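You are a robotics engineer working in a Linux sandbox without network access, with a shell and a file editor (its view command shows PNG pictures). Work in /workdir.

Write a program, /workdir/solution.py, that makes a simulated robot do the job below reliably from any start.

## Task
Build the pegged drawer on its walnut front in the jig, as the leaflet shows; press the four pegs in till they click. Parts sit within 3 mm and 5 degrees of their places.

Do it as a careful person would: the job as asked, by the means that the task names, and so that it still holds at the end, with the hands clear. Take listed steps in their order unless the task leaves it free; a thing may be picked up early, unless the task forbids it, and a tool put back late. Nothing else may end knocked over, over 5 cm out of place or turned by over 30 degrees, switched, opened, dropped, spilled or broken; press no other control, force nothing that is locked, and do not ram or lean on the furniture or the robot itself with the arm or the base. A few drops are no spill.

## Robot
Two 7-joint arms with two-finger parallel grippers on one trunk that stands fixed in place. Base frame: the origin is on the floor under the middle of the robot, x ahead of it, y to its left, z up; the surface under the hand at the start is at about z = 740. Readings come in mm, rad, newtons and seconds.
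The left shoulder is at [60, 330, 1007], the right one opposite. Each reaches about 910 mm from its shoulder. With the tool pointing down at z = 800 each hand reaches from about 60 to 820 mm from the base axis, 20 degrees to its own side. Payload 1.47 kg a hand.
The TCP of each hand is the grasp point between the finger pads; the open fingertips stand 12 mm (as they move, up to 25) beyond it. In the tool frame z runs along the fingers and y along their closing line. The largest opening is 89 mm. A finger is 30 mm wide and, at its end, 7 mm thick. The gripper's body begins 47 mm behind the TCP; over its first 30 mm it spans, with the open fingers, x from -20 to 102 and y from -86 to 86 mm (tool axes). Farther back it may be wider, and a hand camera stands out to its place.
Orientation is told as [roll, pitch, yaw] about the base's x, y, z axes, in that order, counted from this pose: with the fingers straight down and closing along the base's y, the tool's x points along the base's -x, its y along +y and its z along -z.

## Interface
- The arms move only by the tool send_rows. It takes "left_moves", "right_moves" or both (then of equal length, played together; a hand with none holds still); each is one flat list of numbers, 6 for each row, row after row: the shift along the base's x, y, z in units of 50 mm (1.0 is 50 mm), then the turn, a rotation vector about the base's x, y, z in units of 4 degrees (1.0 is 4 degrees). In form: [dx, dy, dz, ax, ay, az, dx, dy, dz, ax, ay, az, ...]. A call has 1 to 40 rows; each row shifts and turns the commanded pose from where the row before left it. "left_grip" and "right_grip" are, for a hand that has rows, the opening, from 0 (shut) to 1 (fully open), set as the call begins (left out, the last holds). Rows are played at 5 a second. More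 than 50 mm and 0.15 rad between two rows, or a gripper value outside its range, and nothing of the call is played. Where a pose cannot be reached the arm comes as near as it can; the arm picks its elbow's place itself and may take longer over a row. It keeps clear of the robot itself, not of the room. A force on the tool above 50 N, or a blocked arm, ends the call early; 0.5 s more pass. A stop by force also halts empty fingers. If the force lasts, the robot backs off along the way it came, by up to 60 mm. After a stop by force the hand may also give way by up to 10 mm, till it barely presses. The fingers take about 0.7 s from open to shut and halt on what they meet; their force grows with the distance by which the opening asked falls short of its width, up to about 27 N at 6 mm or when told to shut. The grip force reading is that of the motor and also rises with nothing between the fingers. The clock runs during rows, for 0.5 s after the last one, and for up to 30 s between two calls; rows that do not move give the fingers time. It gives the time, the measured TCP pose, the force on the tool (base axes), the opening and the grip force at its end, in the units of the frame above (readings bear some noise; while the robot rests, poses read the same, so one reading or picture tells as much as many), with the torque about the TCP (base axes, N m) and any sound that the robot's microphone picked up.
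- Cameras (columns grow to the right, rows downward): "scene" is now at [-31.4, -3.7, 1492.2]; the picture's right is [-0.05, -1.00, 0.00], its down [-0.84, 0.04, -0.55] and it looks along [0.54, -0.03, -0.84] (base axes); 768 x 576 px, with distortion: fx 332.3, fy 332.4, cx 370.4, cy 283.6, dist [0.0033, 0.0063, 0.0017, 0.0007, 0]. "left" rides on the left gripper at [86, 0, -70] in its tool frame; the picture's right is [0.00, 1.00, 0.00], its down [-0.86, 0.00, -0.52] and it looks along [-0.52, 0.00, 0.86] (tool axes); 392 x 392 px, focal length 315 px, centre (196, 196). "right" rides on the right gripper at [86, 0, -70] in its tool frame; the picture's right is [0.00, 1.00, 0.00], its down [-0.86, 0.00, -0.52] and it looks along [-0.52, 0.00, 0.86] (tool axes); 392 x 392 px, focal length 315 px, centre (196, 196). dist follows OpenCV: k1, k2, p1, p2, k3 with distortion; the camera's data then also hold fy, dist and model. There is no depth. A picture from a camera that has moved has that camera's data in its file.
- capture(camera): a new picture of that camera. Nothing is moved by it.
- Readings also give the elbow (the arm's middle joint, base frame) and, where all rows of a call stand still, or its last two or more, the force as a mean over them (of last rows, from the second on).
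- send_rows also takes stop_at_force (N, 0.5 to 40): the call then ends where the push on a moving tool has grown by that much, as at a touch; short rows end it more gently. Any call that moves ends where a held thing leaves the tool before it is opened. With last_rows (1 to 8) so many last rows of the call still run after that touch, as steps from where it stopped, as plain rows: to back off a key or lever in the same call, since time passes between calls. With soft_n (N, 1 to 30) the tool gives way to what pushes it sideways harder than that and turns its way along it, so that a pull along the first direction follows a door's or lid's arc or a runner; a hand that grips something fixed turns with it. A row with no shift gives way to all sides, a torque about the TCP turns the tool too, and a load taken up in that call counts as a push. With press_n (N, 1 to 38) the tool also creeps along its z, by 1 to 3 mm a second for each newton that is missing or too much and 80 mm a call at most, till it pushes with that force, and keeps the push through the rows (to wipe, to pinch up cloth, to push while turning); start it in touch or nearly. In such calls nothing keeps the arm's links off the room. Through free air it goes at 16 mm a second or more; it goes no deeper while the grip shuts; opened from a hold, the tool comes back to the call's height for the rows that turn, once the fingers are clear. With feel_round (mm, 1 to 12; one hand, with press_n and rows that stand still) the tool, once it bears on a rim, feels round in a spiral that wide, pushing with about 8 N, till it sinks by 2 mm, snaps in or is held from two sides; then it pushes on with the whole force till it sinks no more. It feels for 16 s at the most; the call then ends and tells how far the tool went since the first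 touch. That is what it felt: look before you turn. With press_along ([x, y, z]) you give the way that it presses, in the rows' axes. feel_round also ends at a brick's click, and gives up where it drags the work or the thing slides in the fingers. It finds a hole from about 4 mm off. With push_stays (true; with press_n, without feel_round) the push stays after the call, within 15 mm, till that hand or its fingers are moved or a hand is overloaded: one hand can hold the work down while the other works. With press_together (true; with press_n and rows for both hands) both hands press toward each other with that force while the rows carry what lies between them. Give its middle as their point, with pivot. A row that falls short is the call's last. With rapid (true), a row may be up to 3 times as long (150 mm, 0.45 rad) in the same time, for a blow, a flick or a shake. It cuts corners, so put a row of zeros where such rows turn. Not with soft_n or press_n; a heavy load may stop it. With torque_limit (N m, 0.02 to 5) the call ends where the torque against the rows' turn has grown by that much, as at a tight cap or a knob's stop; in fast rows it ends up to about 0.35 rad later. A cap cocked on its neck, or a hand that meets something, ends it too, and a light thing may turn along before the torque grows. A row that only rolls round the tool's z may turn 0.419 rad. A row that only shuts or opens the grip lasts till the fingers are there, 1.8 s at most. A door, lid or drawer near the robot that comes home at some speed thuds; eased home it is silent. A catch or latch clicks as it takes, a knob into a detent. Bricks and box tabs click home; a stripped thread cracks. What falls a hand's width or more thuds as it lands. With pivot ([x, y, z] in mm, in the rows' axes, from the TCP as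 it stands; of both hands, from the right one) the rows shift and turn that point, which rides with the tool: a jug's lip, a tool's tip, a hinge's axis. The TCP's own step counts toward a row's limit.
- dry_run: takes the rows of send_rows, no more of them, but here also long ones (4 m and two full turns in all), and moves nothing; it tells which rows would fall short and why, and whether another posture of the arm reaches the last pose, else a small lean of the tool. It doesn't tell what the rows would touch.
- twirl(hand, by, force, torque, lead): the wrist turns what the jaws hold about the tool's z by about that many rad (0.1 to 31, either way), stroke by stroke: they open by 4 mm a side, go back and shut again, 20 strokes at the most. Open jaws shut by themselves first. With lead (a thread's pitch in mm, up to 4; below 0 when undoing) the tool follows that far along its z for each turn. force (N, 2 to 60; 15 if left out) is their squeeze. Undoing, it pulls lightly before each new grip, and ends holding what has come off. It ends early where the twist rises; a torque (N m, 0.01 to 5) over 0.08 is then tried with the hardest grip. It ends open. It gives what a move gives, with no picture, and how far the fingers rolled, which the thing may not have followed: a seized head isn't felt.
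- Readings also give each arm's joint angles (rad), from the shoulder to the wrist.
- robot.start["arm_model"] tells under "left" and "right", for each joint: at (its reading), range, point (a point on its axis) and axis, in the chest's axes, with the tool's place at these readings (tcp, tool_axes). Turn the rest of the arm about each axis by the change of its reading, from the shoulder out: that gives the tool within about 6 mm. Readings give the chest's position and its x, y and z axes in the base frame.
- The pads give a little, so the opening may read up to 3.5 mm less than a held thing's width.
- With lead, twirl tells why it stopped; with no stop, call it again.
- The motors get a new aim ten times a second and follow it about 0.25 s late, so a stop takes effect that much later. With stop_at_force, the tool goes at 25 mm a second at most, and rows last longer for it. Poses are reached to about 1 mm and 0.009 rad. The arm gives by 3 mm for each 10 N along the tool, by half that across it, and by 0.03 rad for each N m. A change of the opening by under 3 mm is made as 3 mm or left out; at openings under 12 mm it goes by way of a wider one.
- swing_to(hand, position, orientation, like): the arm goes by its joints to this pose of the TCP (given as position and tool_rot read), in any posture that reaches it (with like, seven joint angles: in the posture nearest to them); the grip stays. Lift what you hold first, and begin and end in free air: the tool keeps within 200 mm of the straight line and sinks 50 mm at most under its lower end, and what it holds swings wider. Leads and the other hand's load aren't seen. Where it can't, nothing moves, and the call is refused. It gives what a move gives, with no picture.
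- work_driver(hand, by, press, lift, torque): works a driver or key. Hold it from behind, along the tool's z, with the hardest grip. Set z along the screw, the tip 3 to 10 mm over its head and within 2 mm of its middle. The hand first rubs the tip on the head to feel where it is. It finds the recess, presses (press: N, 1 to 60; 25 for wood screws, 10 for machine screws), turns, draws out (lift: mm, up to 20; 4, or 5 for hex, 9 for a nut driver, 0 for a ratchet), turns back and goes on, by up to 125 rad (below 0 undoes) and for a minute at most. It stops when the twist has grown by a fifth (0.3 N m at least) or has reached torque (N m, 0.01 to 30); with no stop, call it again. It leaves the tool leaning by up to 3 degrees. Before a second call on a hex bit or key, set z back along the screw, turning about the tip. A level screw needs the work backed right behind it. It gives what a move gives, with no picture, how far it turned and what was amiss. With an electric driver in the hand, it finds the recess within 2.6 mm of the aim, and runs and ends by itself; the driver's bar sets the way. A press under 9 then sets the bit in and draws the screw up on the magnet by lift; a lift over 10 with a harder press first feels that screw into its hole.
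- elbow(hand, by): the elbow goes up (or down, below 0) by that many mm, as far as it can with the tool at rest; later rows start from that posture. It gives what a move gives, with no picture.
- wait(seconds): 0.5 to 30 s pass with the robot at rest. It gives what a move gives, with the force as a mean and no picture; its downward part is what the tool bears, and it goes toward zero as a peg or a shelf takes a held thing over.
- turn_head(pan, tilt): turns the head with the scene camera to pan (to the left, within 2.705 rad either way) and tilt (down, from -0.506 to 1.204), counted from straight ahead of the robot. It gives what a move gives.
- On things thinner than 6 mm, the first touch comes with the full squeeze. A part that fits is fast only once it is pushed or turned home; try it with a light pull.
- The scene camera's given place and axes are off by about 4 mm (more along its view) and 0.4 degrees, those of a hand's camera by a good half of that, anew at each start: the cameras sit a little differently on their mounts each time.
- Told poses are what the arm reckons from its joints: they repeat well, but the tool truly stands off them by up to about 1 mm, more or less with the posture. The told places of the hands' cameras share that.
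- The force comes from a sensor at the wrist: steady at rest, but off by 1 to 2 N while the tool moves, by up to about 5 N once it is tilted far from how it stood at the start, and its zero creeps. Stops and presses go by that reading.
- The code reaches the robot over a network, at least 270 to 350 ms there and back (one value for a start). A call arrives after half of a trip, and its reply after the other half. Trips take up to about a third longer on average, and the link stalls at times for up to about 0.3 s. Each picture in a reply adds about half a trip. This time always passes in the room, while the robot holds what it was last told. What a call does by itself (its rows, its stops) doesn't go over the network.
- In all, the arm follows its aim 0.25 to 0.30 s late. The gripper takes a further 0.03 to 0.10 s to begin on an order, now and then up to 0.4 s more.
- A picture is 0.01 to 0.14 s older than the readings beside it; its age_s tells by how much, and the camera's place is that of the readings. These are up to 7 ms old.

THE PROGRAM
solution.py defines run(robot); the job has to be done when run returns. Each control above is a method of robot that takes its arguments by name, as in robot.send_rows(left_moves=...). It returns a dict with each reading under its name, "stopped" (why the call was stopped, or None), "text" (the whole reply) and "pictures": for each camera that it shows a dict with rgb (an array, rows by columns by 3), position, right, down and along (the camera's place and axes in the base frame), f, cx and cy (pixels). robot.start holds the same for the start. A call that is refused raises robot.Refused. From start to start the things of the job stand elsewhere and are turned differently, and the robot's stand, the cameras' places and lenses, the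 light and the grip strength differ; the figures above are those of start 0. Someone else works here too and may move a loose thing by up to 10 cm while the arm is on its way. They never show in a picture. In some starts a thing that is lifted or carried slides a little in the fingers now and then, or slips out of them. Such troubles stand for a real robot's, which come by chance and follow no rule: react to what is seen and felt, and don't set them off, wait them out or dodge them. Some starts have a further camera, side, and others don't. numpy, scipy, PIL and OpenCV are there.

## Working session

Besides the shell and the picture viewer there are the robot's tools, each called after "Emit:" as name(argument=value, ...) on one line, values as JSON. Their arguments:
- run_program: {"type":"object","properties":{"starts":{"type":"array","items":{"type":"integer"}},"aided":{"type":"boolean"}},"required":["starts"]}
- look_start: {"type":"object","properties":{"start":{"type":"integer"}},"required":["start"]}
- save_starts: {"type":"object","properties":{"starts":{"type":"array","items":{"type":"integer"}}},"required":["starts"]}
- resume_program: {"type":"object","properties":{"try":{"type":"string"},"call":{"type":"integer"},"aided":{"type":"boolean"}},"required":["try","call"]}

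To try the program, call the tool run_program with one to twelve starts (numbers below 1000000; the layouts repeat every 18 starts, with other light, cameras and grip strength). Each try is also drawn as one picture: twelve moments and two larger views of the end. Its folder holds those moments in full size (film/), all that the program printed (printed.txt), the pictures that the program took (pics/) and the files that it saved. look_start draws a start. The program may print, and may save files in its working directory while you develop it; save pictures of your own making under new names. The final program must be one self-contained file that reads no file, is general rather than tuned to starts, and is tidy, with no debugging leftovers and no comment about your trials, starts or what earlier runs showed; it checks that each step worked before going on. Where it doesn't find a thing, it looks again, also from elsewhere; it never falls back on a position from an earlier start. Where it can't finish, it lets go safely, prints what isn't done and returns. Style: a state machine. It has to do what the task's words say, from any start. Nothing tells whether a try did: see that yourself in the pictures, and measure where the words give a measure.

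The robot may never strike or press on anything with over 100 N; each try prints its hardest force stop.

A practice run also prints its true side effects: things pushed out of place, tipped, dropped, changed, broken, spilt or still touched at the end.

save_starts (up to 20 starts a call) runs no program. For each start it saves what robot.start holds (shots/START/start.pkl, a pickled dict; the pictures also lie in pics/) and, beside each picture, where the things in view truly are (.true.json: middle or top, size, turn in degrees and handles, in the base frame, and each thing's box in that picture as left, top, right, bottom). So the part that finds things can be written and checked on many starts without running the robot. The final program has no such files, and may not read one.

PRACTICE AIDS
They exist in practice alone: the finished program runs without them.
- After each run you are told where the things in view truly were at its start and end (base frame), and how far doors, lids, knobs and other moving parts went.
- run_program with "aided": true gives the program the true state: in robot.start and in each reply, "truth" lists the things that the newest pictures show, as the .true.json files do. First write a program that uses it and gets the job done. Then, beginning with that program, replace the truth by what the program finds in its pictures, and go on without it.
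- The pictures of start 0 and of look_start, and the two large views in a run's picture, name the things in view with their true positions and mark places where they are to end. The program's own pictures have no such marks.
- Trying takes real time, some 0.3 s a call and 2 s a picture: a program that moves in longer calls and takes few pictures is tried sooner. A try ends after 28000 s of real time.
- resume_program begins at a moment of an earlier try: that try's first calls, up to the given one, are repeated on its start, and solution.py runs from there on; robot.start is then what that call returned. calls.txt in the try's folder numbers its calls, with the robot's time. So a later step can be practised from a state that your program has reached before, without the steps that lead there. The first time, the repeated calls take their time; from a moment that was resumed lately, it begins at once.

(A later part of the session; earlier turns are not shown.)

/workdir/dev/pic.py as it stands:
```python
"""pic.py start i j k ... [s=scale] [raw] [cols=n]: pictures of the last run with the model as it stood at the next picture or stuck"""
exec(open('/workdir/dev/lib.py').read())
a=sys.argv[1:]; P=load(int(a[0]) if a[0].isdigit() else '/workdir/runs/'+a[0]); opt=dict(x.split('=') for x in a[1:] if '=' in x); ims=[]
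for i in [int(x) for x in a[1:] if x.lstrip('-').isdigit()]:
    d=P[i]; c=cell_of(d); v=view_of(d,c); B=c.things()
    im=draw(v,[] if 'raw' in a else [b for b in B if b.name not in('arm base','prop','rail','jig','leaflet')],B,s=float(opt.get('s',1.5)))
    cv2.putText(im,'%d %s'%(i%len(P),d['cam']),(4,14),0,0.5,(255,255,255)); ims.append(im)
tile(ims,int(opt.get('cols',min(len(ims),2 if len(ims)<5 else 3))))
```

```bash
cd /workdir && cat src/b_vision.py | sed -n 1,280p
```

```text
# ---------------------------------------------------------------- pictures

GAMMA = 2.2     # the light at a pixel is its value to this power


class View:
    """A picture with its camera, which truly stands a small step (slack) off its told pose."""

    def __init__(self, picture, mount=None, screens=()):
        axes = Rotation.from_matrix(np.array([picture['right'], picture['down'], picture['along']]).T).as_matrix()
        self.place(Pose(picture['position'], axes) @ (mount or Pose()))
        self.focal = np.array([picture['f'], picture.get('fy', picture['f'])])
        self.centre = np.array([picture['cx'], picture['cy']]) - 0.5
        self.screens = list(screens)
        image = np.ascontiguousarray(picture['rgb'])
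        if picture.get('dist') is not None:
            lens = np.array([[self.focal[0], 0, self.centre[0]], [0, self.focal[1], self.centre[1]], [0, 0, 1]])
            image = cv2.undistort(image, lens, np.array(picture['dist'], float))
        self.image = image.astype(np.float32)
        self.size = np.array(image.shape[1::-1])
        self.slopes, self.colours = {}, None

    def place(self, told, slack=np.zeros(6)):
        self.told, self.slack, self.pose = told, np.array(slack), told.stepped(slack, told)

    def project(self, points):
        local = self.pose.local(points)
        return self.centre + self.focal * local[..., :2] / np.maximum(local[..., 2:], 1)

    def ray(self, pixels):
        flat = (np.asarray(pixels, float) - self.centre) / self.focal
        return unit(np.concatenate([flat, np.ones_like(flat[..., :1])], -1)) @ self.pose.R.T

    def land(self, pixels, height):
        """Where the pixels' rays meet that height."""
        rays = self.ray(pixels)
        return self.pose.p + rays * (height - self.pose.p[2]) / rays[..., 2:]

    def frames(self, points, margin=3):
        pixels = self.project(points)
        return ((pixels > margin) & (pixels < self.size - 1 - margin)).all(-1) & (self.pose.local(points)[..., 2] > 20)

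    def shows(self, points, bodies):
        """Which points lie in the picture with none of the bodies or grippers before them."""
        shown = self.frames(points)
        shown[shown] = in_sight(points[shown], self.pose.p, [*bodies, *self.screens])
        return shown

    def contrast(self, pixels, normals, blur):
        """How sharply the light changes at the pixels along the normals. In light, unlike in pixel values, blur shifts no edge."""
        if blur not in self.slopes:
            smooth = cv2.GaussianBlur(self.image ** GAMMA / GAMMA, (0, 0), blur)
            self.slopes[blur] = [cv2.Scharr(smooth, -1, *way, scale=np.hypot(blur, 0.7) / 32) for way in ((1, 0), (0, 1))]
        across, down = (sample(slope, pixels, cv2.INTER_CUBIC) for slope in self.slopes[blur])
        return norm(across * normals[..., :1] + down * normals[..., 1:])

    def grain(self, pixels):
        """The least contrast that counts as an edge at these pixels."""
        brightness = sample(self.image, pixels).mean(-1) + 5
        return 0.2 * np.sqrt(brightness + 5) * brightness ** (GAMMA - 1)


def in_sight(points, eye, bodies):
    """Which points have none of the bodies between them and the eye."""
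    free = np.ones(len(points), bool)
    if len(points):
        centre = points.mean(0)
        line, spread = np.linspace(centre, eye, 12), norm(points - centre).max() + norm(eye - centre) / 22
        for body in bodies:
            if body.distance(line).min() < spread:
                free[free] = body.shape.passage(body.pose.local(points[free]), body.pose.local(eye)) < 0.6
    return free


def sample(image, pixels, method=cv2.INTER_LINEAR, outside=0.0):
    flat = np.asarray(pixels, np.float32).reshape(-1, 2)
    padded = np.resize(flat, (len(flat) // 1024 + 1, 1024, 2))
    values = cv2.remap(image, padded, None, method, borderValue=outside)
    return values.reshape(-1, *image.shape[2:])[:len(flat)].reshape(*pixels.shape[:-1], *image.shape[2:])


def picture_normals(view, points, tangents):
    along = view.project(points + 0.5 * tangents) - view.project(points - 0.5 * tangents)
    return unit(along)[..., ::-1] * (-1, 1), norm(along)


def outline(view, body, others=(), spacing=2.5):
    """Points and tangents of the body's edges that the view shows, clear of one another."""
    points, tangents = body.shape.edges(body.pose.local(view.pose.p))
    points, tangents = body.pose(points), tangents @ body.pose.R.T
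    shown = view.shows(points, [body] + [other for other in others if other is not body])
    points, tangents = points[shown], tangents[shown]
    if len(points) < 2:
        return points, tangents
    pixels = view.project(points)
    normals, _ = picture_normals(view, points, tangents)
    keep = np.ones(len(points), bool)
    i, j = cKDTree(pixels).query_pairs(2.2, output_type='ndarray').T
    crowded = abs(((pixels[i] - pixels[j]) * normals[i]).sum(1)) > 0.7
    keep[i[crowded]] = keep[j[crowded]] = False
    _, first = np.unique(np.floor(pixels[keep] / spacing), axis=0, return_index=True)
    return points[keep][first], tangents[keep][first]


def edge_offsets(view, points, tangents, reach):
    """For each point, the normal in the picture and how far along it the best edge lies (nan: none)."""
    normals, _ = picture_normals(view, points, tangents)
    steps = span(reach + 0.5, 0.5)
    trail = view.project(points)[:, None] + steps[:, None] * normals[:, None]
    sideways = normals[:, None, ::-1] * (1, -1)
    profile = sum(view.contrast(trail + k * sideways, normals[:, None], 0.7) for k in (-1, 0, 1)) / 3
    before, here, after = profile[:, :-2], profile[:, 1:-1], profile[:, 2:]
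    sharpness = here / view.grain(trail[:, 1:-1])
    merit = np.sqrt(sharpness) * np.exp(-(steps[1:-1] / reach) ** 2) * ((here >= before) & (here > after) & (sharpness > 1))
    best = np.arange(len(points)), merit.argmax(1)
    bend = np.minimum(before[best] - 2 * here[best] + after[best], -1e-9)
    offsets = steps[1:-1][best[1]] + 0.25 * (before[best] - after[best]) / bend
    return normals, np.where(merit[best] > 0, offsets, np.nan), sharpness[best]


def agreement(views, body, others=()):
    """The share of the body's visible edges that the pictures confirm, and the number of points tried."""
    offsets = np.concatenate([edge_offsets(view, *outline(view, body, others), 1.5)[1] for view in views])
    return (np.mean(abs(offsets) < 0.8) if len(offsets) else 0.0), len(offsets)


def support(views, body, others=()):
    """Evidence for the body's pose: sharp edges where they should be count for it, and missing ones against it."""
    total = 0.0
    for view in views:
        _, offsets, contrast = edge_offsets(view, *outline(view, body, others), 1.5)
        total += np.sum((abs(offsets) < 0.8) * contrast / (contrast + 4) - 0.3)
    return total


def search(views, bodies, others, frame, ranges, doubt=np.zeros(6)):
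    """Move the bodies together to the best of a grid of poses, by their edges and colours.

    ranges gives (half width, step) for some of the six axes of frame; doubt is what a unit of each costs, as a share of the score.
    """
    if not ranges:
        return
    steps = np.zeros((1, 6))
    for axis, (half, step) in ranges.items():
        steps = (steps[:, None] + span(half, step)[:, None] * np.eye(6)[axis]).reshape(-1, 6)
    turns = turn(steps[:, 3:] @ frame.R.T)
    score, scenery = np.zeros(len(steps)), [*bodies, *(other for other in others if other not in bodies)]
    for view, body in itertools.product(views, bodies):
        points, tangents = outline(view, body, scenery)
        if not len(points):
            continue
        weight, thinned = len(points), slice(None, None, len(points) // 250 + 1)
        normals, _ = picture_normals(view, points[thinned], tangents[thinned])
        inner = patches(view, body, scenery) if body.shape.colour else points[:0]
        points = np.vstack([points[thinned], inner[::len(inner) // 150 + 1]])
        tint = likeness(view, body.shape.colour) if len(inner) else None
        for chunk in np.array_split(np.arange(len(steps)), len(steps) // 1000 + 1):
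            moved = (points - frame.p) @ turns[chunk].transpose(0, 2, 1) + frame(steps[chunk, :3])[:, None]
            on_edges, on_faces = np.split(view.project(moved), [len(normals)], axis=1)
            contrast = view.contrast(on_edges, normals, 1.2) / view.grain(on_edges)
            score[chunk] += weight * (contrast / (contrast + 4)).mean(1)
            if len(inner):
                score[chunk] += weight * COLOUR_WEIGHT * sample(tint, on_faces).mean(1)
    best = steps[(score - score.max() * (abs(steps) @ doubt)).argmax()]
    for body in bodies:
        body.pose = body.pose.stepped(best, frame)


COLOUR_WEIGHT, EDGE_WEIGHT = 0.4, 0.6
POSTURE_PLAY = np.array([0.7, 0.7, 0.7, 0.12, 0.12, 0.12])
MOUNT_PLAY = np.array([3, 3, 3, 0.4, 0.4, 0.4])


def adjust(views, freedom, others=(), reaches=(4, 3, 2, 1.5, 1.5), mount_play=MOUNT_PLAY * 1e-3, focus=None):
    """Fit bodies and cameras to the edges in the pictures; returns the shift common to the cameras.

    freedom maps each body to a frame and to how far it may be off along and about that frame's axes.
    Edges near the point focus count most.
    """
    bodies = list(freedom)
    scenery = bodies + [other for other in others if other not in freedom]
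    play = np.concatenate([freedom[body][1] for body in bodies] + [POSTURE_PLAY] * len(views) + [mount_play])
    state = np.zeros(len(play))
    parts = state.reshape(-1, 6)
    parts[len(bodies):-1] = [view.slack for view in views]
    starts = [body.pose for body in bodies] + [view.told for view in views]

    def leverage(pull, points, frame):
        return np.hstack([pull @ frame.R, np.radians(np.cross(points - frame.p, pull)) @ frame.R])

    @functools.lru_cache
    def edges(view, body, place):
        """The visible edges in the body's axes, found anew only when it has moved to another place."""
        points, tangents = outline(view, body, scenery)
        return body.pose.local(points), tangents @ body.pose.R

    for reach in reaches:
        rows, offsets, weights = [np.zeros((0, len(play)))], [[]], [[]]
        for (v, view), (b, body) in itertools.product(enumerate(views, len(bodies)), enumerate(bodies)):
            points, tangents = edges(view, body, tuple(np.round(parts[b] / 1.5)))
            points, tangents = body.pose(points), tangents @ body.pose.R.T
            normals, offset, contrast = edge_offsets(view, points, tangents, reach)
            found = ~np.isnan(offset)
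            points, normals = points[found], normals[found]
            pull = np.stack([((view.project(points + 0.5 * axis) - view.project(points - 0.5 * axis)) * normals).sum(1)
                             for axis in (X, Y, Z)], 1)
            row = np.zeros((len(points), len(parts), 6))
            frame = freedom[body][0]
            row[:, b] = leverage(pull, points, frame + frame.R @ parts[b, :3])
            row[:, v] = row[:, -1] = -leverage(pull, points, view.pose)
            rows.append(row.reshape(len(points), len(play)))
            offsets.append(offset[found])
            nearness = 1.0 if focus is None else 0.25 + 3 / (1 + (norm(points - focus) / 40) ** 2)
            weights.append(nearness * contrast[found] / (contrast[found] + 3))
        rows, offsets, weights = np.vstack(rows), np.concatenate(offsets), np.concatenate(weights)
        change = np.zeros(len(play))
        for tolerance in reach * np.array([0.6, 0.4, 0.3, 0.25]):
            weighted = rows.T * (EDGE_WEIGHT * weights / (1 + ((offsets - rows @ change) / tolerance) ** 2))
            change = np.linalg.solve(weighted @ rows + np.diag(play ** -2), weighted @ offsets - state / play ** 2)
        state += change
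        for k, body in enumerate(bodies):
            body.pose = starts[k].stepped(parts[k], freedom[body][0])
        for k, view in enumerate(views, len(bodies)):
            view.place(starts[k].stepped(parts[-1], starts[k]), parts[k])
    return Pose(parts[-1, :3], turn(parts[-1, 3:]))


def calibrate(views, front, others=()):
    """Fit the front, and how the camera sits on its mount, to views of the front from several sides."""
    corners = front.corners()
    marks, frame = front.pose.local(corners), front.pose
    told, seen = [view.told for view in views], []
    for view in views:
        front.pose = frame
        search([view], [front], others, frame, {0: (25, 1.5), 1: (25, 1.5), 5: (3, 1.5)})
        search([view], [front], others, front.pose, {0: (4, 0.8), 1: (4, 0.8), 2: (6, 1.5), 5: (1.5, 0.5)})
        adjust([view], {front: (front.pose, np.array([3, 3, 3, 0.3, 0.3, 1]))}, others, (3, 2, 1.5))
        seen.append(view.project(front.pose(marks)))
    play = np.concatenate([(20, 20, 1, 0.05, 0.05, 3), MOUNT_PLAY])

    def misses(state):
        front.pose = frame.stepped(state[:6], frame)
        for view, pose in zip(views, told):
            view.place(pose.stepped(state[6:], pose))
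        return np.concatenate([state / play] + [(view.project(front.pose(marks)) - pixels).ravel()
                                                for view, pixels in zip(views, seen)])

    state = least_squares(misses, np.zeros(12), loss='soft_l1').x
    misses(state)
    rest = adjust(views, {front: (front.pose, play[:6])}, others, (3, 2, 1.5, 1.5), MOUNT_PLAY)
    return Pose(state[6:9], turn(state[9:])) @ rest


# ---------------------------------------------------------------- the gripper's outline

FINGER = 30.0   # a finger's width


def fingertip(width):
    """How far the fingertips stand beyond the TCP at that opening."""
    return np.interp(width, (0, 27, 45, 58, 71, 80, 89), (25, 24.3, 22.8, 21, 18, 15.3, 12))


def gripper_boxes(width):
    """Boxes in the tool frame that cover the gripper, the camera's housing last."""
    tip, half = fingertip(width), width / 2
    finger = [(7, tip - 10, tip), (8, tip - 18, tip - 10), (13, tip - 38, tip - 18)]
    boxes = [(-FINGER / 2, FINGER / 2, *sorted((way * half, way * (half + y))), z0, z1) for y, z0, z1 in finger for way in (-1, 1)]
    for way in (-1, 1):
        boxes.append((-20, 20, *sorted((way * (half + 2), way * (half + 26))), tip - 62, tip - 38))
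        boxes.append((-23, 23, *sorted((way * 15, way * max(half + 42, 62))), -85, tip - 62))
    return boxes + [(-58, -40, -21, 21, -125, -76), (-40, 40, -58, 58, -160, -75), (40, 106, -24, 24, -125, -47)]
```

```bash
cd /workdir && python3 dev/pic.py 042_start132 0 raw s=1.6 cols=1
```

```text
(no output)
```

View /workdir/tmp/m.png

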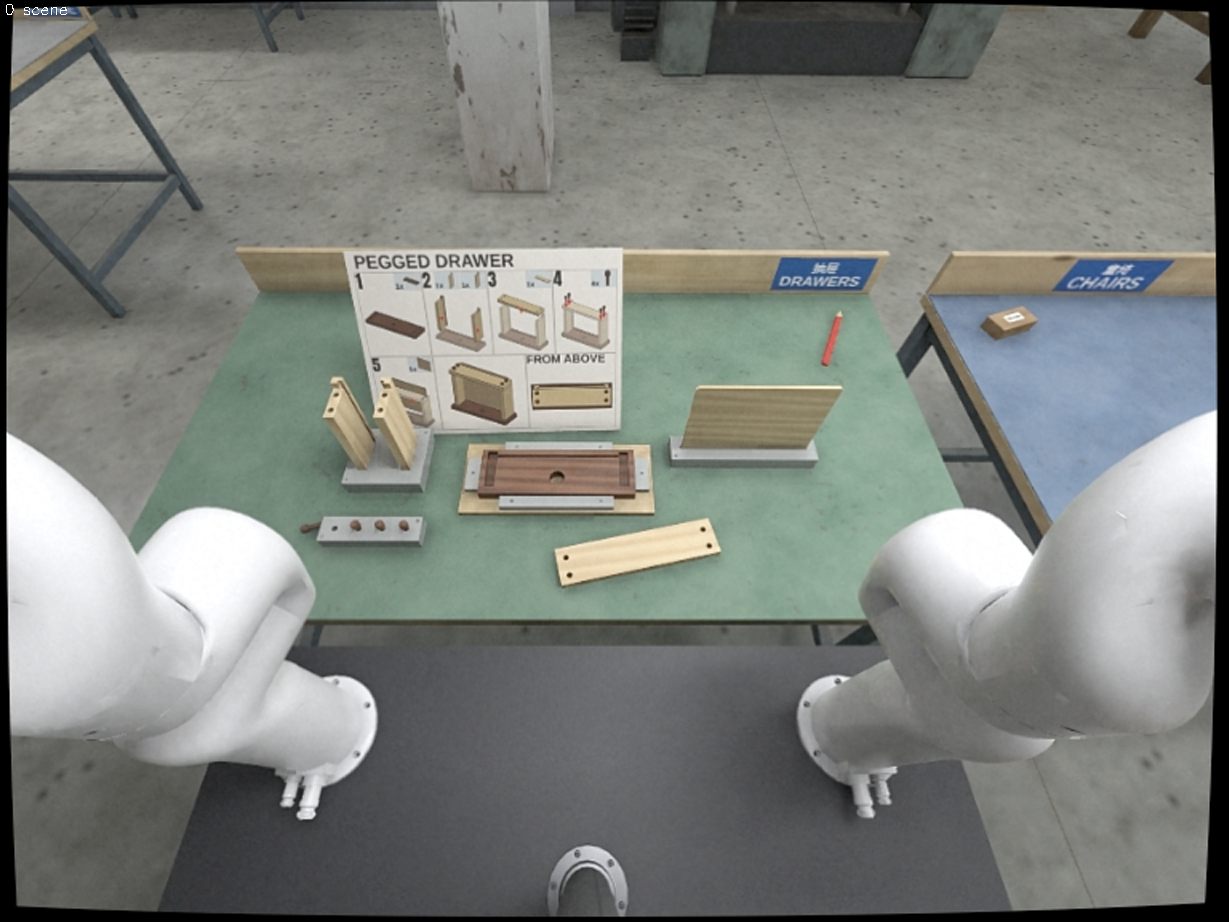

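```bash
cd /workdir && cat dev/log.sh dev/after.sh; W=140 dev/log.sh 132 'TROUBLE|blob|lies|plan|stopped|credible peg' | grep -v "touch" | sed -n 20,75p
```

```text
#!/bin/bash
# log.sh start [all|pattern]: the last log of that start
d=$(ls -d /workdir/runs/*_start$1 | tail -1); echo $d
if [ -z "$2" ]; then grep -v "^  " $d/log.txt; else grep -E "$2" $d/log.txt; fi | cut -c1-${W:-200} | sed 's/  */ /g; s/\[ /[/g'
#!/bin/bash
# after.sh start regex before after [nth]: compact log round the nth match
d=$(ls -d /workdir/runs/*_start$1 | tail -1); n=$(grep -nE "$2" $d/log.txt | sed -n "${5:-1}p" | cut -d: -f1)
sed -n "$((n-$3)),$((n+$4))p" $d/log.txt | grep -vE "${X:-^refit|^credible}" | sed 's/  */ /g; s/q=\[[^]]*\]//; s/\[ /[/g; s/ t=[0-9.]*//' | cut -c1-${W:-130}
credible peg 0.78 109 0.86 0.01
 send l t=560.1 p=[414.6 158.1 972.4] tilt=[-0.2 -0.1] yaw=179.5 F=[0.6, -0.1, -0.9] w=12.7 q=[0.1 -0.3 0.3 2.3 0.1 1.1 0.4] stopped 
 send l t=576.4 p=[416.6 158. 976.6] tilt=[-0.2 -0.1] yaw=179.4 F=[-0.4, -0.4, 1.4] w=0.0 q=[0.1 -0.3 0.3 2.3 0.1 1.1 0.4] stopped i
credible peg 0.84 95 1.00 0.00
plan peg left 4.51 [0. 0. 50.96 180. -0. 0. ]
credible peg 0.69 48 1.00 0.00
credible peg 0.82 114 0.85 0.03
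credible peg 0.72 116 0.86 0.03
credible peg 0.77 108 0.84 0.03
 send l t=680.6 p=[443.8 -57.7 972.5] tilt=[-0.6 0.5] yaw=179.8 F=[-0.2, 0.7, 0.1] w=12.7 q=[0.4 0.3 0.4 1.7 -0.1 1.2 0.9] stopped i
 send l t=696.8 p=[443.3 -58.6 977.6] tilt=[-0.2 -0.1] yaw=179.6 F=[-0.2, -0.2, 0.7] w=0.0 q=[0.4 0.3 0.4 1.7 -0.1 1.2 0.9] stopped i
credible peg 0.68 68 0.98 0.00
blob peg [804.65 398.51 740. ]
blob peg [832.89 -27.86 740. ]
 send r t=757.3 p=[779.8 -28.1 869.2] tilt=[0.2 -30.3] yaw=179.9 F=[-0.4, 0.2, -0.7] w=88.8 q=[0.5 0.9 -0. 1.2 -0.3 0.6 0.7] stoppe
 send r t=761.5 p=[789.4 -19.5 874.7] tilt=[1.4 -32.6] yaw=-113.0 F=[-0.2, 0.9, 0.6] w=88.8 q=[0.3 0.9 0.2 1.1 -0.6 0.6 -0.4] stoppe
 send r t=768.2 p=[798.1 -45.4 872.4] tilt=[14.3 -29.9] yaw=119.4 F=[-0.2, -0.2, -1.1] w=88.8 q=[0.4 0.9 -0. 1.2 0.2 0.4 1.3] stopp
blob peg [825.18 306.34 740. ]
 send l t=785.2 p=[779.7 277. 868.4] tilt=[14.6 -26.5] yaw=-159.8 F=[1.9, 1.5, -0.8] w=88.8 q=[0.2 0.7 -0.1 1.5 -0.5 0.6 0.8] stoppe
blob peg [528.52 207.74 740. ]
credible peg 0.33 58 0.77 0.05
credible peg 0.34 61 0.74 0.05
lies peg []
credible peg 0.24 131 0.49 0.50
credible peg 0.37 150 0.80 0.06
credible peg 0.17 138 0.39 0.53
credible peg 0.28 162 0.97 0.00
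lies peg []
credible peg 0.30 202 0.62 0.37
credible peg 0.38 218 0.97 0.02
credible peg 0.27 187 0.65 0.33
credible peg 0.37 238 0.90 0.06
lies peg []
credible peg 0.28 246 0.45 0.55
credible peg 0.41 276 0.77 0.21
credible peg 0.25 232 0.45 0.53
credible peg 0.32 289 0.73 0.24
lies peg []
blob peg [543.86 33.7 740. ]
credible peg 0.03 71 0.00 1.00
credible peg 0.07 69 0.00 1.00
lies peg []
credible peg 0.13 139 0.00 1.00
credible peg 0.14 87 0.00 1.00
credible peg 0.12 145 0.00 1.00
credible peg 0.06 93 0.00 1.00
lies peg []
credible peg 0.12 193 0.00 1.00
credible peg 0.11 107 0.00 1.00
credible peg 0.14 208 0.00 1.00
credible peg 0.11 106 0.00 1.00
lies peg []
credible peg 0.12 250 0.00 1.00
credible peg 0.21 125 0.00 0.98
credible peg 0.12 273 0.00 1.00
credible peg 0.15 137 0.01 0.98
```

```bash
cd /workdir && for s in 124 125 126 127 128 129 130 131 133 134 135; do echo "== $s"; grep -E "stopped|TROUBLE|felt" runs/042_start$s/log.txt | grep -v -i "touch\b" | cut -c1-200 | head -8; done
```

```text
== 124
  send l t=451.2 p=[ 464.6 -158.6  977. ] tilt=[ 0.2 -0. ] yaw=-90.4 F=[0.7, 0.0, 0.6] w=0.0 q=[ 0.7  0.6  0.2  1.2 -0.1  1.4  2.5] stopped in row 7 (left hand): the force on the tool changed by as mu
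  send l t=536.6 p=[466.5  57.9 972.3] tilt=[-0.8  0. ] yaw=179.9 F=[0.6, 0.2, -0.7] w=12.8 q=[ 0.3  0.1  0.3  2.  -0.   1.1  0.6] stopped in row 3 (left hand): the force on the tool changed by as muc
  send l t=548.4 p=[467.2  56.6 979.3] tilt=[-0.1 -0.1] yaw=179.9 F=[0.5, 0.3, 0.4] w=0.0 q=[ 0.3  0.1  0.3  1.9 -0.   1.1  0.6] stopped in row 7 (left hand): the force on the tool changed by as much 
  send l t=651.0 p=[ 493.2 -158.7  977.3] tilt=[-0.1  0. ] yaw=-90.6 F=[0.7, -0.2, 0.6] w=0.0 q=[ 0.7  0.7  0.2  1.  -0.1  1.4  2.5] stopped in row 9 (left hand): the force on the tool changed by as m
  send l t=746.0 p=[495.6  56.7 977.1] tilt=[0.3 0.2] yaw=180.0 F=[0.5, -0.2, 0.3] w=0.0 q=[ 0.4  0.1  0.2  1.8 -0.   1.2  0.6] stopped in row 8 (left hand): the force on the tool changed by as much a
  send r t=838.0 p=[509.6 -50.1 966. ] tilt=[ 0.3 -0.1] yaw=89.9 F=[-0.9, 0.7, 1.0] w=0.0 q=[ 0.3  0.2  0.3  1.8 -0.1  1.1  2.2] stopped in row 16 (right hand): the force on the tool changed by as muc
== 125
  send l t=432.4 p=[ 416.1 -107.3  976.9] tilt=[-0.1 -0.2] yaw=59.9 F=[0.1, -0.1, 0.7] w=0.0 q=[ 0.4  0.4  0.6  1.6 -0.2  1.2 -1.1] stopped in row 7 (left hand): the force on the tool changed by as mu
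  send l t=510.3 p=[415.5 102.1 971.9] tilt=[4.9 0.3] yaw=90.4 F=[-0.5, -0.1, -0.2] w=12.9 q=[-0.  -0.1  0.6  2.1  0.   1.2 -1. ] stopped in row 2 (left hand): the force on the tool changed by as much
  send l t=526.2 p=[414.8 105.5 977.1] tilt=[0.2 0.1] yaw=89.8 F=[0.2, -0.1, 0.2] w=0.0 q=[-0.  -0.2  0.5  2.2  0.1  1.1 -1.1] stopped in row 7 (left hand): the force on the tool changed by as much as
  send l t=615.9 p=[ 443.6 -108.2  972. ] tilt=[-0.3 -0.9] yaw=-179.6 F=[0.0, 0.3, 0.1] w=12.9 q=[ 0.6  0.4  0.4  1.6 -0.2  1.2  1. ] stopped in row 3 (left hand): the force on the tool changed by as 
  send l t=631.4 p=[ 443.8 -108.   976.7] tilt=[ 0.1 -0.2] yaw=-179.6 F=[-0.2, 0.2, 0.9] w=0.0 q=[ 0.6  0.4  0.4  1.5 -0.2  1.3  1. ] stopped in row 7 (left hand): the force on the tool changed by as 
TROUBLE the right hand has no clear way
  send l t=760.7 p=[230.4  89.1 769.3] tilt=[-13.5  15. ] yaw=-138.1 F=[-0.2, 0.4, 0.5] w=12.2 q=[ 0.3 -0.1  0.5  2.8  0.8  0.6  0.8] stopped in row 16 (left hand): the force on the tool changed by as
  send l t=863.8 p=[443.3 107.  982.8] tilt=[0.1 0.2] yaw=-108.0 F=[-0.2, 0.2, 0.6] w=0.0 q=[ 1.2 -0.1 -0.7  2.1 -0.1  1.1  1.8] stopped in row 7 (left hand): the force on the tool changed by as much 
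== 126
  send l t=413.1 p=[ 464.8 -158.3  977.3] tilt=[ 0.1 -0.1] yaw=-179.5 F=[-0.4, 0.5, 0.3] w=0.0 q=[ 0.7  0.6  0.3  1.2 -0.2  1.4  1. ] stopped in row 7 (left hand): the force on the tool changed by as 
  send l t=485.1 p=[465.   56.8 969.8] tilt=[-0.4 -1.6] yaw=-179.5 F=[-0.3, 0.2, -1.8] w=12.8 q=[ 0.4  0.   0.2  2.  -0.   1.1  0.6] stopped in row 2 (left hand): the force on the tool changed by as m
  send l t=497.2 p=[465.9  55.7 977.1] tilt=[0.3 0.1] yaw=-179.4 F=[-0.3, 0.3, 0.3] w=0.0 q=[ 0.4  0.1  0.2  1.9 -0.   1.1  0.6] stopped in row 8 (left hand): the force on the tool changed by as much 
  send l t=592.6 p=[ 493.3 -159.2  976.8] tilt=[ 0.3 -0.1] yaw=-90.0 F=[-0.6, 0.7, 0.4] w=0.0 q=[ 0.8  0.7  0.1  1.  -0.1  1.4  2.5] stopped in row 8 (left hand): the force on the tool changed by as m
  send l t=704.3 p=[493.5  56.4 977.4] tilt=[0.1 0.1] yaw=-89.8 F=[-0.8, 0.5, 0.4] w=0.0 q=[ 0.5  0.1  0.   1.8 -0.   1.2  2.1] stopped in row 8 (left hand): the force on the tool changed by as much a
  send r t=785.4 p=[508.8 -50.9 965.5] tilt=[-0.  -0.3] yaw=89.8 F=[-0.9, 0.5, 0.2] w=0.0 q=[ 0.3  0.2  0.2  1.8 -0.1  1.1  2.2] stopped in row 16 (right hand): the force on the tool changed by as muc
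== 127
  send l t=292.3 p=[584.2   6.5 906.6] tilt=[ 0.4 -0.7] yaw=179.6 F=[-0.2, -0.1, 0.3] w=14.8 q=[ 0.5  0.5  0.1  1.5 -0.1  1.1  0.6] stopped in row 5 (left hand): the force on the tool changed by as mu
  send r t=488.6 p=[ 565.2 -208.1  977.6] tilt=[-0.3  0.1] yaw=179.8 F=[0.1, 0.0, 1.2] w=0.0 q=[ 0.4  0.2 -0.1  1.8  0.   1.2  0.2] stopped in row 7 (right hand): the force on the tool changed by as m
  send l t=592.2 p=[563.3   6.8 977.4] tilt=[ 0.2 -0.1] yaw=180.0 F=[-0.3, 0.1, 0.0] w=0.0 q=[ 0.4  0.4  0.2  1.4 -0.1  1.3  0.6] stopped in row 7 (left hand): the force on the tool changed by as much
  send r t=722.5 p=[ 593.  -208.3  977.7] tilt=[-0.1 -0.2] yaw=-179.5 F=[-0.1, 0.0, 0.3] w=0.0 q=[ 0.3  0.3 -0.1  1.7  0.   1.2  0.2] stopped in row 8 (right hand): the force on the tool changed by as
  send l t=816.1 p=[592.7   6.4 972.1] tilt=[-0.  -1.3] yaw=179.6 F=[-0.3, 0.7, -0.2] w=12.8 q=[ 0.4  0.5  0.2  1.3 -0.1  1.3  0.6] stopped in row 2 (left hand): the force on the tool changed by as mu
  send l t=829.4 p=[593.8   5.9 977.8] tilt=[-0.1  0.1] yaw=-179.6 F=[-0.3, 0.1, -0.2] w=0.0 q=[ 0.4  0.6  0.1  1.3 -0.1  1.3  0.6] stopped in row 8 (left hand): the force on the tool changed by as mu
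  send r t=929.8 p=[ 608.7 -100.8  965.8] tilt=[0.3 0.1] yaw=90.0 F=[0.1, -0.2, 1.3] w=0.0 q=[ 0.3  0.4  0.1  1.5 -0.1  1.2  2. ] stopped in row 16 (right hand): the force on the tool changed by as mu
== 128
  send l t=259.7 p=[585.1  57.9 913.6] tilt=[-0.2 -0.4] yaw=179.7 F=[-0.2, 0.5, -0.5] w=14.8 q=[ 0.4  0.4  0.1  1.6 -0.1  1.1  0.5] stopped in row 4 (left hand): the force on the tool changed by as mu
  send l t=263.7 p=[584.8  56.9 906.2] tilt=[ 0.3 -0.3] yaw=179.8 F=[-0.5, 0.5, 0.0] w=14.8 q=[ 0.4  0.5  0.1  1.6 -0.1  1.1  0.5] stopped in row 2 (left hand): it sank and bears again, or is held fro
felt stopped in row 2 (left hand): it sank and bears again, or is held from two sides; the commanded pose is now the measured one
TROUBLE the back does not go in
TROUBLE the back does not go in
TROUBLE the back does not go in
  send r t=629.1 p=[ 505.5 -493.6  763.5] tilt=[-6.9  2.7] yaw=65.9 F=[0.1, 0.1, 0.5] w=57.6 q=[-0.3  0.4 -0.   2.2 -0.2  0.6  1.9] stopped in row 12 (right hand): the force on the tool changed by as 
  send l t=787.1 p=[ 565.1 -156.7  974.7] tilt=[-13.3  -6. ] yaw=120.2 F=[-0.6, 0.5, 1.7] w=13.2 q=[ 0.6  0.7  0.2  1.2  0.   1.1 -0.3] stopped in row 2 (left hand): the force on the tool changed by a
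== 129
  send l t=271.1 p=[435.1 107.5 906.9] tilt=[ 0.  -0.6] yaw=-180.0 F=[0.1, 0.7, 0.6] w=14.8 q=[ 0.2 -0.   0.3  2.3  0.   0.9  0.5] stopped in row 5 (left hand): the force on the tool changed by as muc
  send l t=451.0 p=[ 414.6 -107.8  978. ] tilt=[ 0.  -0.2] yaw=-179.8 F=[0.6, 0.2, 0.0] w=0.0 q=[ 0.6  0.3  0.3  1.6 -0.1  1.2  1. ] stopped in row 7 (left hand): the force on the tool changed by as m
  send l t=531.6 p=[415.9 106.5 970.8] tilt=[-0.6 -1.2] yaw=179.8 F=[0.4, 0.5, -1.7] w=13.3 q=[ 0.1 -0.2  0.4  2.2  0.1  1.1  0.5] stopped in row 2 (left hand): the force on the tool changed by as muc
  send l t=544.5 p=[416.3 105.6 977.5] tilt=[ 0.1 -0. ] yaw=179.8 F=[0.6, 0.5, 0.5] w=0.0 q=[ 0.1 -0.2  0.4  2.2  0.1  1.1  0.5] stopped in row 8 (left hand): the force on the tool changed by as much 
  send l t=647.9 p=[ 444.8 -106.9  972.1] tilt=[-1.  -0.6] yaw=-179.9 F=[0.7, 0.3, 0.5] w=13.0 q=[ 0.5  0.4  0.4  1.6 -0.1  1.2  0.9] stopped in row 3 (left hand): the force on the tool changed by as 
  send l t=664.2 p=[ 442.7 -107.3  977.5] tilt=[-0.1 -0.2] yaw=-179.9 F=[0.3, 0.2, 0.5] w=0.0 q=[ 0.6  0.4  0.4  1.5 -0.1  1.2  0.9] stopped in row 7 (left hand): the force on the tool changed by as m
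  send l t=774.9 p=[444.7 106.  977.3] tilt=[-0.1 -0. ] yaw=-179.9 F=[0.3, 0.3, 0.0] w=0.0 q=[ 0.2 -0.1  0.3  2.1  0.   1.1  0.5] stopped in row 7 (left hand): the force on the tool changed by as much
  send r t=875.3 p=[460.2  -0.3 965.9] tilt=[-0.3 -0.1] yaw=89.3 F=[-0.1, 0.7, 0.5] w=0.0 q=[ 0.3  0.2  0.4  1.8 -0.1  1.1  2.3] stopped in row 15 (right hand): the force on the tool changed by as muc
== 130
TROUBLE cannot see how the left side sits in the fingers
TROUBLE cannot see how the left side sits in the fingers
TROUBLE cannot see how the left side sits in the fingers
  send l t=308.3 p=[564.8 415.1 947.2] tilt=[ 0. -0.] yaw=179.8 F=[0.0, -0.2, 0.5] w=15.1 q=[-0.1  0.2 -0.1  1.9  0.   1.1 -0.2] stopped in row 3 (left hand): the force on the tool changed by as much 
  send l t=405.2 p=[534.7 225.3 903.4] tilt=[-42.9   0.4] yaw=-90.5 F=[-0.2, -0.4, -1.5] w=65.6 q=[ 0.   0.2 -0.1  2.1  0.9  1.1  1. ] stopped in row 4 (left hand): the force on the tool changed by as
felt None
  send l t=594.3 p=[516.5  -7.8 973.1] tilt=[-0.4  0.1] yaw=179.5 F=[0.0, -0.2, 0.5] w=12.7 q=[ 0.4  0.3  0.3  1.6 -0.1  1.2  0.7] stopped in row 2 (left hand): the force on the tool changed by as muc
  send l t=610.8 p=[514.9  -7.9 976.2] tilt=[ 0.1 -0.2] yaw=179.5 F=[-0.1, -0.2, 0.4] w=0.0 q=[ 0.4  0.3  0.3  1.6 -0.1  1.2  0.7] stopped in row 8 (left hand): the force on the tool changed by as muc
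== 131
  send l t=262.6 p=[483.2   7.3 907.2] tilt=[ 0.3 -0.7] yaw=179.9 F=[0.0, 0.4, 0.3] w=14.8 q=[ 0.5  0.3  0.2  1.9 -0.1  1.   0.7] stopped in row 5 (left hand): the force on the tool changed by as much
  send r t=456.8 p=[ 465.4 -207.3  977.2] tilt=[-0.  -0.1] yaw=179.9 F=[-0.3, -0.5, 0.1] w=0.0 q=[ 0.6 -0.2 -0.3  2.2 -0.1  1.1  0.3] stopped in row 7 (right hand): the force on the tool changed by as
  send l t=543.5 p=[465.8   8.5 977.3] tilt=[-0.3  0.2] yaw=59.4 F=[0.5, -0.4, 0.4] w=0.0 q=[ 0.5  0.2  0.2  1.8 -0.   1.2 -1.4] stopped in row 8 (left hand): the force on the tool changed by as much 
  send r t=672.6 p=[ 492.9 -206.   977.4] tilt=[0.  0.2] yaw=179.7 F=[-0.1, -0.8, -0.5] w=0.0 q=[ 0.5 -0.1 -0.2  2.1 -0.   1.1  0.3] stopped in row 7 (right hand): the force on the tool changed by as 
  send l t=758.2 p=[494.6   7.2 971.9] tilt=[ 0.9 -0.1] yaw=179.9 F=[0.8, 0.2, 0.9] w=13.3 q=[ 0.5  0.2  0.2  1.7 -0.1  1.2  0.7] stopped in row 3 (left hand): the force on the tool changed by as much
  send l t=774.8 p=[494.2   7.6 977.4] tilt=[ 0.2 -0.1] yaw=179.9 F=[0.8, 0.0, 1.1] w=0.0 q=[ 0.5  0.2  0.2  1.7 -0.   1.2  0.7] stopped in row 8 (left hand): the force on the tool changed by as much 
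  send r t=868.8 p=[509.6 -99.6 965.8] tilt=[ 0. -0.] yaw=90.0 F=[-0.1, -1.0, 0.3] w=0.0 q=[ 0.2  0.1  0.3  1.9 -0.   1.1  2.1] stopped in row 16 (right hand): the force on the tool changed by as much
== 133
  send l t=259.4 p=[434.3 106.5 906.9] tilt=[ 0.6 -0.5] yaw=179.7 F=[-0.1, -0.2, 0.1] w=14.8 q=[ 0.2 -0.   0.3  2.3 -0.   0.9  0.5] stopped in row 5 (left hand): the force on the tool changed by as mu
  send l t=429.2 p=[ 416.6 -108.   972.9] tilt=[ 0.1 -0.4] yaw=-180.0 F=[0.2, 0.2, 0.5] w=12.8 q=[ 0.5  0.3  0.4  1.6 -0.2  1.2  1. ] stopped in row 3 (left hand): the force on the tool changed by as 
  send l t=445.1 p=[ 415.4 -107.8  977. ] tilt=[ 0. -0.] yaw=-179.7 F=[-0.1, -0.1, 0.6] w=0.0 q=[ 0.5  0.3  0.4  1.6 -0.1  1.2  1. ] stopped in row 7 (left hand): the force on the tool changed by as m
  send l t=526.9 p=[414.4 106.5 971.3] tilt=[-0.3 -0.2] yaw=179.4 F=[-0.1, 0.1, -1.7] w=12.8 q=[ 0.1 -0.2  0.4  2.2  0.1  1.1  0.5] stopped in row 3 (left hand): the force on the tool changed by as mu
  send l t=539.6 p=[416.1 106.9 977.7] tilt=[ 0.1 -0.3] yaw=-179.1 F=[0.2, -0.3, 0.0] w=0.0 q=[ 0.1 -0.2  0.4  2.2  0.1  1.1  0.5] stopped in row 8 (left hand): the force on the tool changed by as muc
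  send l t=656.3 p=[ 443.3 -107.4  977.4] tilt=[-0.1 -0.1] yaw=179.7 F=[0.1, 0.0, -0.2] w=0.0 q=[ 0.5  0.4  0.4  1.5 -0.2  1.3  1. ] stopped in row 7 (left hand): the force on the tool changed by as m
  send l t=774.2 p=[444.5 109.  984.1] tilt=[ 0. -0.] yaw=-104.0 F=[0.2, -0.4, 0.0] w=0.0 q=[ 1.1 -0.1 -0.6  2.1 -0.1  1.1  1.9] stopped in row 8 (left hand): the force on the tool changed by as much 
  send r t=864.6 p=[458.5   0.1 965.7] tilt=[-0.1  0.1] yaw=89.9 F=[0.7, -0.4, 0.5] w=0.0 q=[ 0.3  0.2  0.4  1.8 -0.1  1.1  2.3] stopped in row 16 (right hand): the force on the tool changed by as muc
== 134
  send l t=255.0 p=[484.1 108.3 915.2] tilt=[ 0.7 -0.7] yaw=179.7 F=[0.1, 0.0, -0.3] w=14.7 q=[ 0.2  0.1  0.3  2.1 -0.1  1.   0.5] stopped in row 4 (left hand): the force on the tool changed by as muc
  send l t=261.1 p=[483.3 103.4 906. ] tilt=[ 1.6 -1.1] yaw=-179.9 F=[-0.1, 0.1, -0.6] w=14.7 q=[ 0.2  0.1  0.3  2.1 -0.1  0.9  0.6] stopped in row 2 (left hand): it sank and bears again, or is held f
felt stopped in row 2 (left hand): it sank and bears again, or is held from two sides; the commanded pose is now the measured one
  send l t=441.7 p=[ 464.6 -107.9  977.2] tilt=[ 0.2 -0.1] yaw=179.8 F=[-0.3, 0.0, 0.6] w=0.0 q=[ 0.6  0.5  0.4  1.4 -0.2  1.3  0.9] stopped in row 7 (left hand): the force on the tool changed by as m
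  send l t=522.8 p=[463.9 106.9 971.8] tilt=[0.9 1.6] yaw=-180.0 F=[0.3, 0.0, 0.3] w=12.8 q=[ 0.2 -0.   0.3  2.   0.   1.2  0.5] stopped in row 3 (left hand): the force on the tool changed by as much 
  send l t=538.8 p=[465.5 107.6 977.2] tilt=[ 0.1 -0.1] yaw=179.6 F=[0.1, -0.4, 0.6] w=0.0 q=[ 0.2 -0.   0.3  2.   0.   1.1  0.5] stopped in row 7 (left hand): the force on the tool changed by as much
  send l t=641.6 p=[ 491.6 -108.   971.6] tilt=[ 0.3 -1.3] yaw=179.9 F=[-0.4, -0.1, 0.3] w=12.8 q=[ 0.5  0.5  0.4  1.4 -0.2  1.3  0.9] stopped in row 3 (left hand): the force on the tool changed by as
  send l t=654.1 p=[ 492.8 -107.4  977.5] tilt=[-0.2 -0.3] yaw=-179.9 F=[0.0, -0.3, -0.1] w=0.0 q=[ 0.5  0.5  0.3  1.3 -0.2  1.3  0.9] stopped in row 9 (left hand): the force on the tool changed by as
== 135
  send l t=263.9 p=[486.  106.6 906.3] tilt=[ 0.2 -0.6] yaw=179.9 F=[-0.1, -0.1, 0.3] w=14.9 q=[ 0.2  0.1  0.3  2.1 -0.   0.9  0.5] stopped in row 5 (left hand): the force on the tool changed by as mu
  send l t=446.2 p=[ 465.2 -108.8  977.7] tilt=[0.2 0. ] yaw=-89.8 F=[0.2, -0.2, 0.2] w=0.0 q=[ 0.5  0.5  0.4  1.4 -0.2  1.3  2.5] stopped in row 8 (left hand): the force on the tool changed by as muc
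  send l t=531.6 p=[466.7 106.6 970. ] tilt=[-1.4  0.5] yaw=-90.6 F=[0.1, 0.0, -0.9] w=12.7 q=[ 0.1 -0.   0.4  2.1  0.   1.1  2. ] stopped in row 2 (left hand): the force on the tool changed by as muc
  send l t=544.3 p=[466.3 106.1 977.9] tilt=[-0.2  0. ] yaw=-90.1 F=[0.0, -0.2, 0.6] w=0.0 q=[ 0.1 -0.   0.4  2.   0.   1.1  2.1] stopped in row 7 (left hand): the force on the tool changed by as much
  send l t=653.6 p=[ 493.9 -108.6  977.8] tilt=[-0.1  0.2] yaw=-180.0 F=[0.3, -0.2, 0.3] w=0.0 q=[ 0.5  0.5  0.4  1.3 -0.2  1.3  0.9] stopped in row 7 (left hand): the force on the tool changed by as 
  send l t=735.7 p=[304.   33.1 765.4] tilt=[ 0.1 -0.1] yaw=15.0 F=[0.4, -0.5, 0.6] w=12.4 q=[ 0.7  0.1  0.1  2.6 -0.1  0.4 -2. ] stopped in row 16 (left hand): the force on the tool changed by as muc
  send l t=850.9 p=[493.8 106.8 977.7] tilt=[-0.  -0.1] yaw=-98.9 F=[0.5, -0.4, 0.6] w=0.0 q=[ 0.5  0.1 -0.1  1.9  0.   1.1  1.9] stopped in row 10 (left hand): the force on the tool changed by as muc
  send r t=938.2 p=[509.   -1.8 965.8] tilt=[0.1 0.1] yaw=89.9 F=[-1.4, 0.6, 0.5] w=0.0 q=[ 0.4  0.3  0.3  1.7 -0.1  1.2  2.3] stopped in row 16 (right hand): the force on the tool changed by as much 
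```

```bash
cd /workdir && W=150 dev/log.sh 128 'TROUBLE|^enter|^plan back|^measure back|^second|^gap|^side|in place' | head -60; echo; X='^  send|^refit' W=150 dev/after.sh 130 TROUBLE 12 28
```

```text
/workdir/runs/042_start128
side [0.3 0.46 -1.34 0.18 -0.13 0.16]
in place right side [172] [0.52 0.76 -0.42 0.26 -0.03 0.13]
side [-1.6 -0.5 -0.35 0.25 0.41 -0.09]
in place left side [289] [0.09 0.32 -0.24 0.21 -0.02 -0.17]
plan back right 4.39 [0. 0. 7.2 127.28 -127.28 0. ]
measure back [576.09 -46.06 971.52 -2.01 -0.14 0.34] 2 in hand moved [0.69 3.43 0.42 0.23 -0.02 0.15]
measure back [575.02 -49.12 944.76 -1.99 -0.16 0.34] 1 in hand moved [0.03 1.03 0.18 0.02 -0.03 -0. ]
measure back [575.1 -48.66 938.45 -1.22 -0.01 0.41] 1 in hand moved [0. 0.4 -0.64 0.14 0.04 -0.03]
enter back [-0.52 0.9 -1.12] [0.0, -0.4, 2.1]
measure back [575.07 -50.79 942.94 -1.91 -0.11 0.33] 1 in hand moved [0.05 -0.96 0.4 -0.06 0.01 -0.03]
measure back [575.05 -50.81 938.9 -1.36 0.13 0.13] 1 in hand moved [0.19 -1.48 -0.1 0.04 0.01 0.04]
enter back [-0.35 -0.96 -0.92] [-0.7, -0.3, 1.9]
measure back [574.91 -51.13 943.57 -1.89 0.03 0.14] 1 in hand moved [-0.14 0.23 0.5 0.04 -0.1 0.01]
measure back [575.25 -49.91 938.31 -1.16 0.05 0.26] 1 in hand moved [-0.26 -0.74 -0.5 0.16 0.02 -0.05]
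enter back [-0.18 -0.44 -1.16] [-0.2, -0.3, 2.1]
measure back [574.95 -50.13 943.02 -2.27 0.14 0.08] 1 in hand moved [0.4 0.4 0.35 -0.08 0.03 -0.01]
measure back [574.87 -50.07 938.68 -1.35 0.05 0.1 ] 1 in hand moved [-0.39 -0.24 -0.18 0.06 -0.03 0.01]
enter back [-0.39 0.24 -1.13] [-0.1, -0.1, 1.7]
measure back [574.67 -49.51 942.97 -1.9 0.04 0.09] 1 in hand moved [0.3 0.93 0.44 0.07 -0.01 -0. ]
measure back [575.12 -49.78 938.61 -1.33 0.07 0.21] 1 in hand moved [-0.15 0.5 -0.86 0.17 0.03 0.06]
enter back [-0.34 0.15 -1.16] [-0.2, -0.1, 2.6]
measure back [575.05 -50.82 942.77 -2. 0.07 0.12] 1 in hand moved [0.23 -0.97 1.06 0.13 -0. -0.03]
measure back [575.13 -49.69 938.32 -1.22 0.05 0.3 ] 1 in hand moved [-0.11 -0.24 -0.98 -0.01 -0.02 0. ]
enter back [-0.43 0.63 -1.26] [-0.4, -0.1, 2.4]
measure back [575.42 -50.12 942.66 -2. 0.16 0.08] 1 in hand moved [-0.21 0.49 -0.01 0.13 -0.01 -0.04]
measure back [575.71 -50.04 938.96 -1.47 0.06 0.14] 1 in hand moved [0.18 -0.37 -0.03 0.07 0.02 0.06]
enter back [0.5 -0.43 -1.09] [0.0, -0.6, 1.2]
measure back [575.32 -50.68 943.96 -2.09 0.02 0.08] 1 in hand moved [-0.09 0.33 0.33 0.01 -0.04 -0.06]
measure back [575.48 -47.52 938.77 -1.44 0.04 0.16] 1 in hand moved [0.07 1.19 -0.08 0.02 0.02 -0.04]
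enter back [0.04 2.2 -1.22] [-0.1, -0.3, 1.5]
measure back [575.05 -49.07 943.68 -2. 0.01 0.06] 1 in hand moved [-0.04 -0.18 0.24 0.06 -0.03 0.02]
measure back [575.18 -50.73 938.77 -1.43 0.02 0.12] 1 in hand moved [-0.07 -1.42 -0.28 0. 0.07 -0. ]
enter back [0.04 -1.06 -1.21] [0.1, -0.2, 1.7]
measure back [575.55 -52.22 943.36 -1.98 0.01 0.06] 1 in hand moved [0.08 -0.34 0.4 0.02 -0.07 0. ]
measure back [575.42 -48.17 938.5 -1.28 -0.02 0.03] 1 in hand moved [-0.33 0.99 -0.45 0.07 -0.03 -0.09]
enter back [0.38 2.17 -1.19] [0.0, 0.1, 1.6]
measure back [575.27 -49.01 943.8 -1.87 -0.02 0.09] 1 in hand moved [0.45 -0.37 0.52 0.05 -0. 0.11]
measure back [575.44 -50.51 939.14 -1.59 0. 0.17] 1 in hand moved [0.06 -0.21 -0.68 0.05 0.14 -0.03]
enter back [0.17 -0.26 -1.13] [0.3, -0.1, 1.7]
measure back [575.01 -49.43 943.55 -2.24 0.05 0.11] 1 in hand moved [-0.32 1.42 1.09 -0.02 -0.07 0.06]
measure back [575.62 -47.99 938.52 -1.25 0.03 0.22] 1 in hand moved [0.12 1.46 -1.05 0.07 -0.01 -0.06]
enter back [0.33 1.89 -1.13] [-0.1, -0.1, 2.4]
measure back [575.46 -48.55 942.73 -1.89 0.02 0.11] 1 in hand moved [-0.17 0.44 0.8 0.28 -0.02 0.05]
TROUBLE the back does not go in
measure back [574.79 -47. 985.7 -1.9 -0.04 0.1 ] 2 in hand moved [0.12 3.15 -0.34 -0.13 0.06 -0.01]
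measure back [574.66 -49.6 945.34 -1.88 0.01 0.11] 1 in hand moved [0.08 0.69 0.49 0.14 -0.06 0.02]
measure back [575.63 -49.74 938.79 -1.39 0.05 0.34] 1 in hand moved [0.09 -1.06 -0.93 0.21 0.04 0.05]
enter back [-0.17 0.11 -1.11] [0.1, 0.1, 1.4]
measure back [575.22 -50.25 943.37 -2.08 0.05 0.26] 1 in hand moved [0.09 0.94 1.19 -0.12 -0. -0.02]
measure back [575.72 -49.92 938.49 -1.28 0.04 0.36] 1 in hand moved [-0.28 -0.23 -0.79 0.11 -0.01 -0.07]
enter back [-0.11 0.17 -1.2 ] [-0.5, -0.1, 1.8]
measure back [575.36 -50.46 943.15 -1.95 0.03 0.26] 1 in hand moved [0.11 0.04 0.16 0.02 -0.01 0.07]
measure back [575.45 -49.61 938.84 -1.37 0.04 0.04] 1 in hand moved [-0.04 -0.31 -0.29 0.06 0.01 0.01]
enter back [0.31 0.02 -1.04] [-0.3, -0.2, 1.1]
measure back [575.07 -50.58 943.5 -2. -0.01 -0.17] 1 in hand moved [-0.01 0.39 0.67 0. -0.06 -0.04]
measure back [575.5 -49.29 938.75 -1.34 0.03 -0.01] 1 in hand moved [0.04 0.23 -0.54 0.03 0.05 0.05]
enter back [0.46 0.72 -1.06] [0.1, -0.2, 1.2]
measure back [575.4 -49.56 943.08 -2.01 0. -0.05] 1 in hand moved [-0. -0.28 0.44 0.08 -0.03 0.02]
measure back [575.73 -49.82 939. -1.47 0.04 0.16] 1 in hand moved [-0.04 -0.39 -0.75 0.14 0.04 -0.02]

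credible left side 0.88 242 1.00 0.00
 pic 26 left
 pic 27 right
measure left side [514.86 208.68 804.08 0.54 6.32 0.01] 2 in hand moved [-19.53 1.13 2.86 0.52 6.21 0.45]
credible left side 0.33 618 0.88 0.11
measure left side [495.08 207.76 804.19 0.57 16.09 0.56] 3 in hand moved [-39.3 0.06 2.94 0.51 15.98 0.99]
credible left side 0.44 632 0.88 0.11
TROUBLE cannot see how the left side sits in the fingers
 pic 28 left
 pic 29 right
measure left side [516.76 209.12 813.69 0.35 7.24 -0.71] 2 in hand moved [-17.92 1.51 -1.81 0.56 7.13 -0.38]
credible left side 0.32 613 0.89 0.10
measure left side [499.03 209.06 810.02 0.82 15.18 1.75] 3 in hand moved [-35.64 1.37 -5.52 1. 15.06 2.1 ]
credible left side 0.46 620 0.92 0.08
TROUBLE cannot see how the left side sits in the fingers
 pic 30 left
 pic 31 right
measure left side [514.41 207.76 813.94 -0.35 5.4 -0.42] 2 in hand moved [-20.15 -0.06 -1.84 -0.14 5.4 -0.09]
credible left side 0.31 600 0.87 0.11
measure left side [499.81 209.65 809.44 0.58 14.78 1.15] 3 in hand moved [-34.76 1.76 -6.32 0.76 14.78 1.5 ]
credible left side 0.45 646 0.91 0.09
TROUBLE cannot see how the left side sits in the fingers
 swing r p=[149.7 -710.2 1106.8] tilt=[-0.1 -0. ] yaw=99.9 F=[0.7, 0.1, 0.1] w=88.8  
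 swing l p=[501.6 377.1 1069.4] tilt=[7.5 -13.2] yaw=-39.9 F=[0.2, -0.3, 0.0] w=34.8  
```

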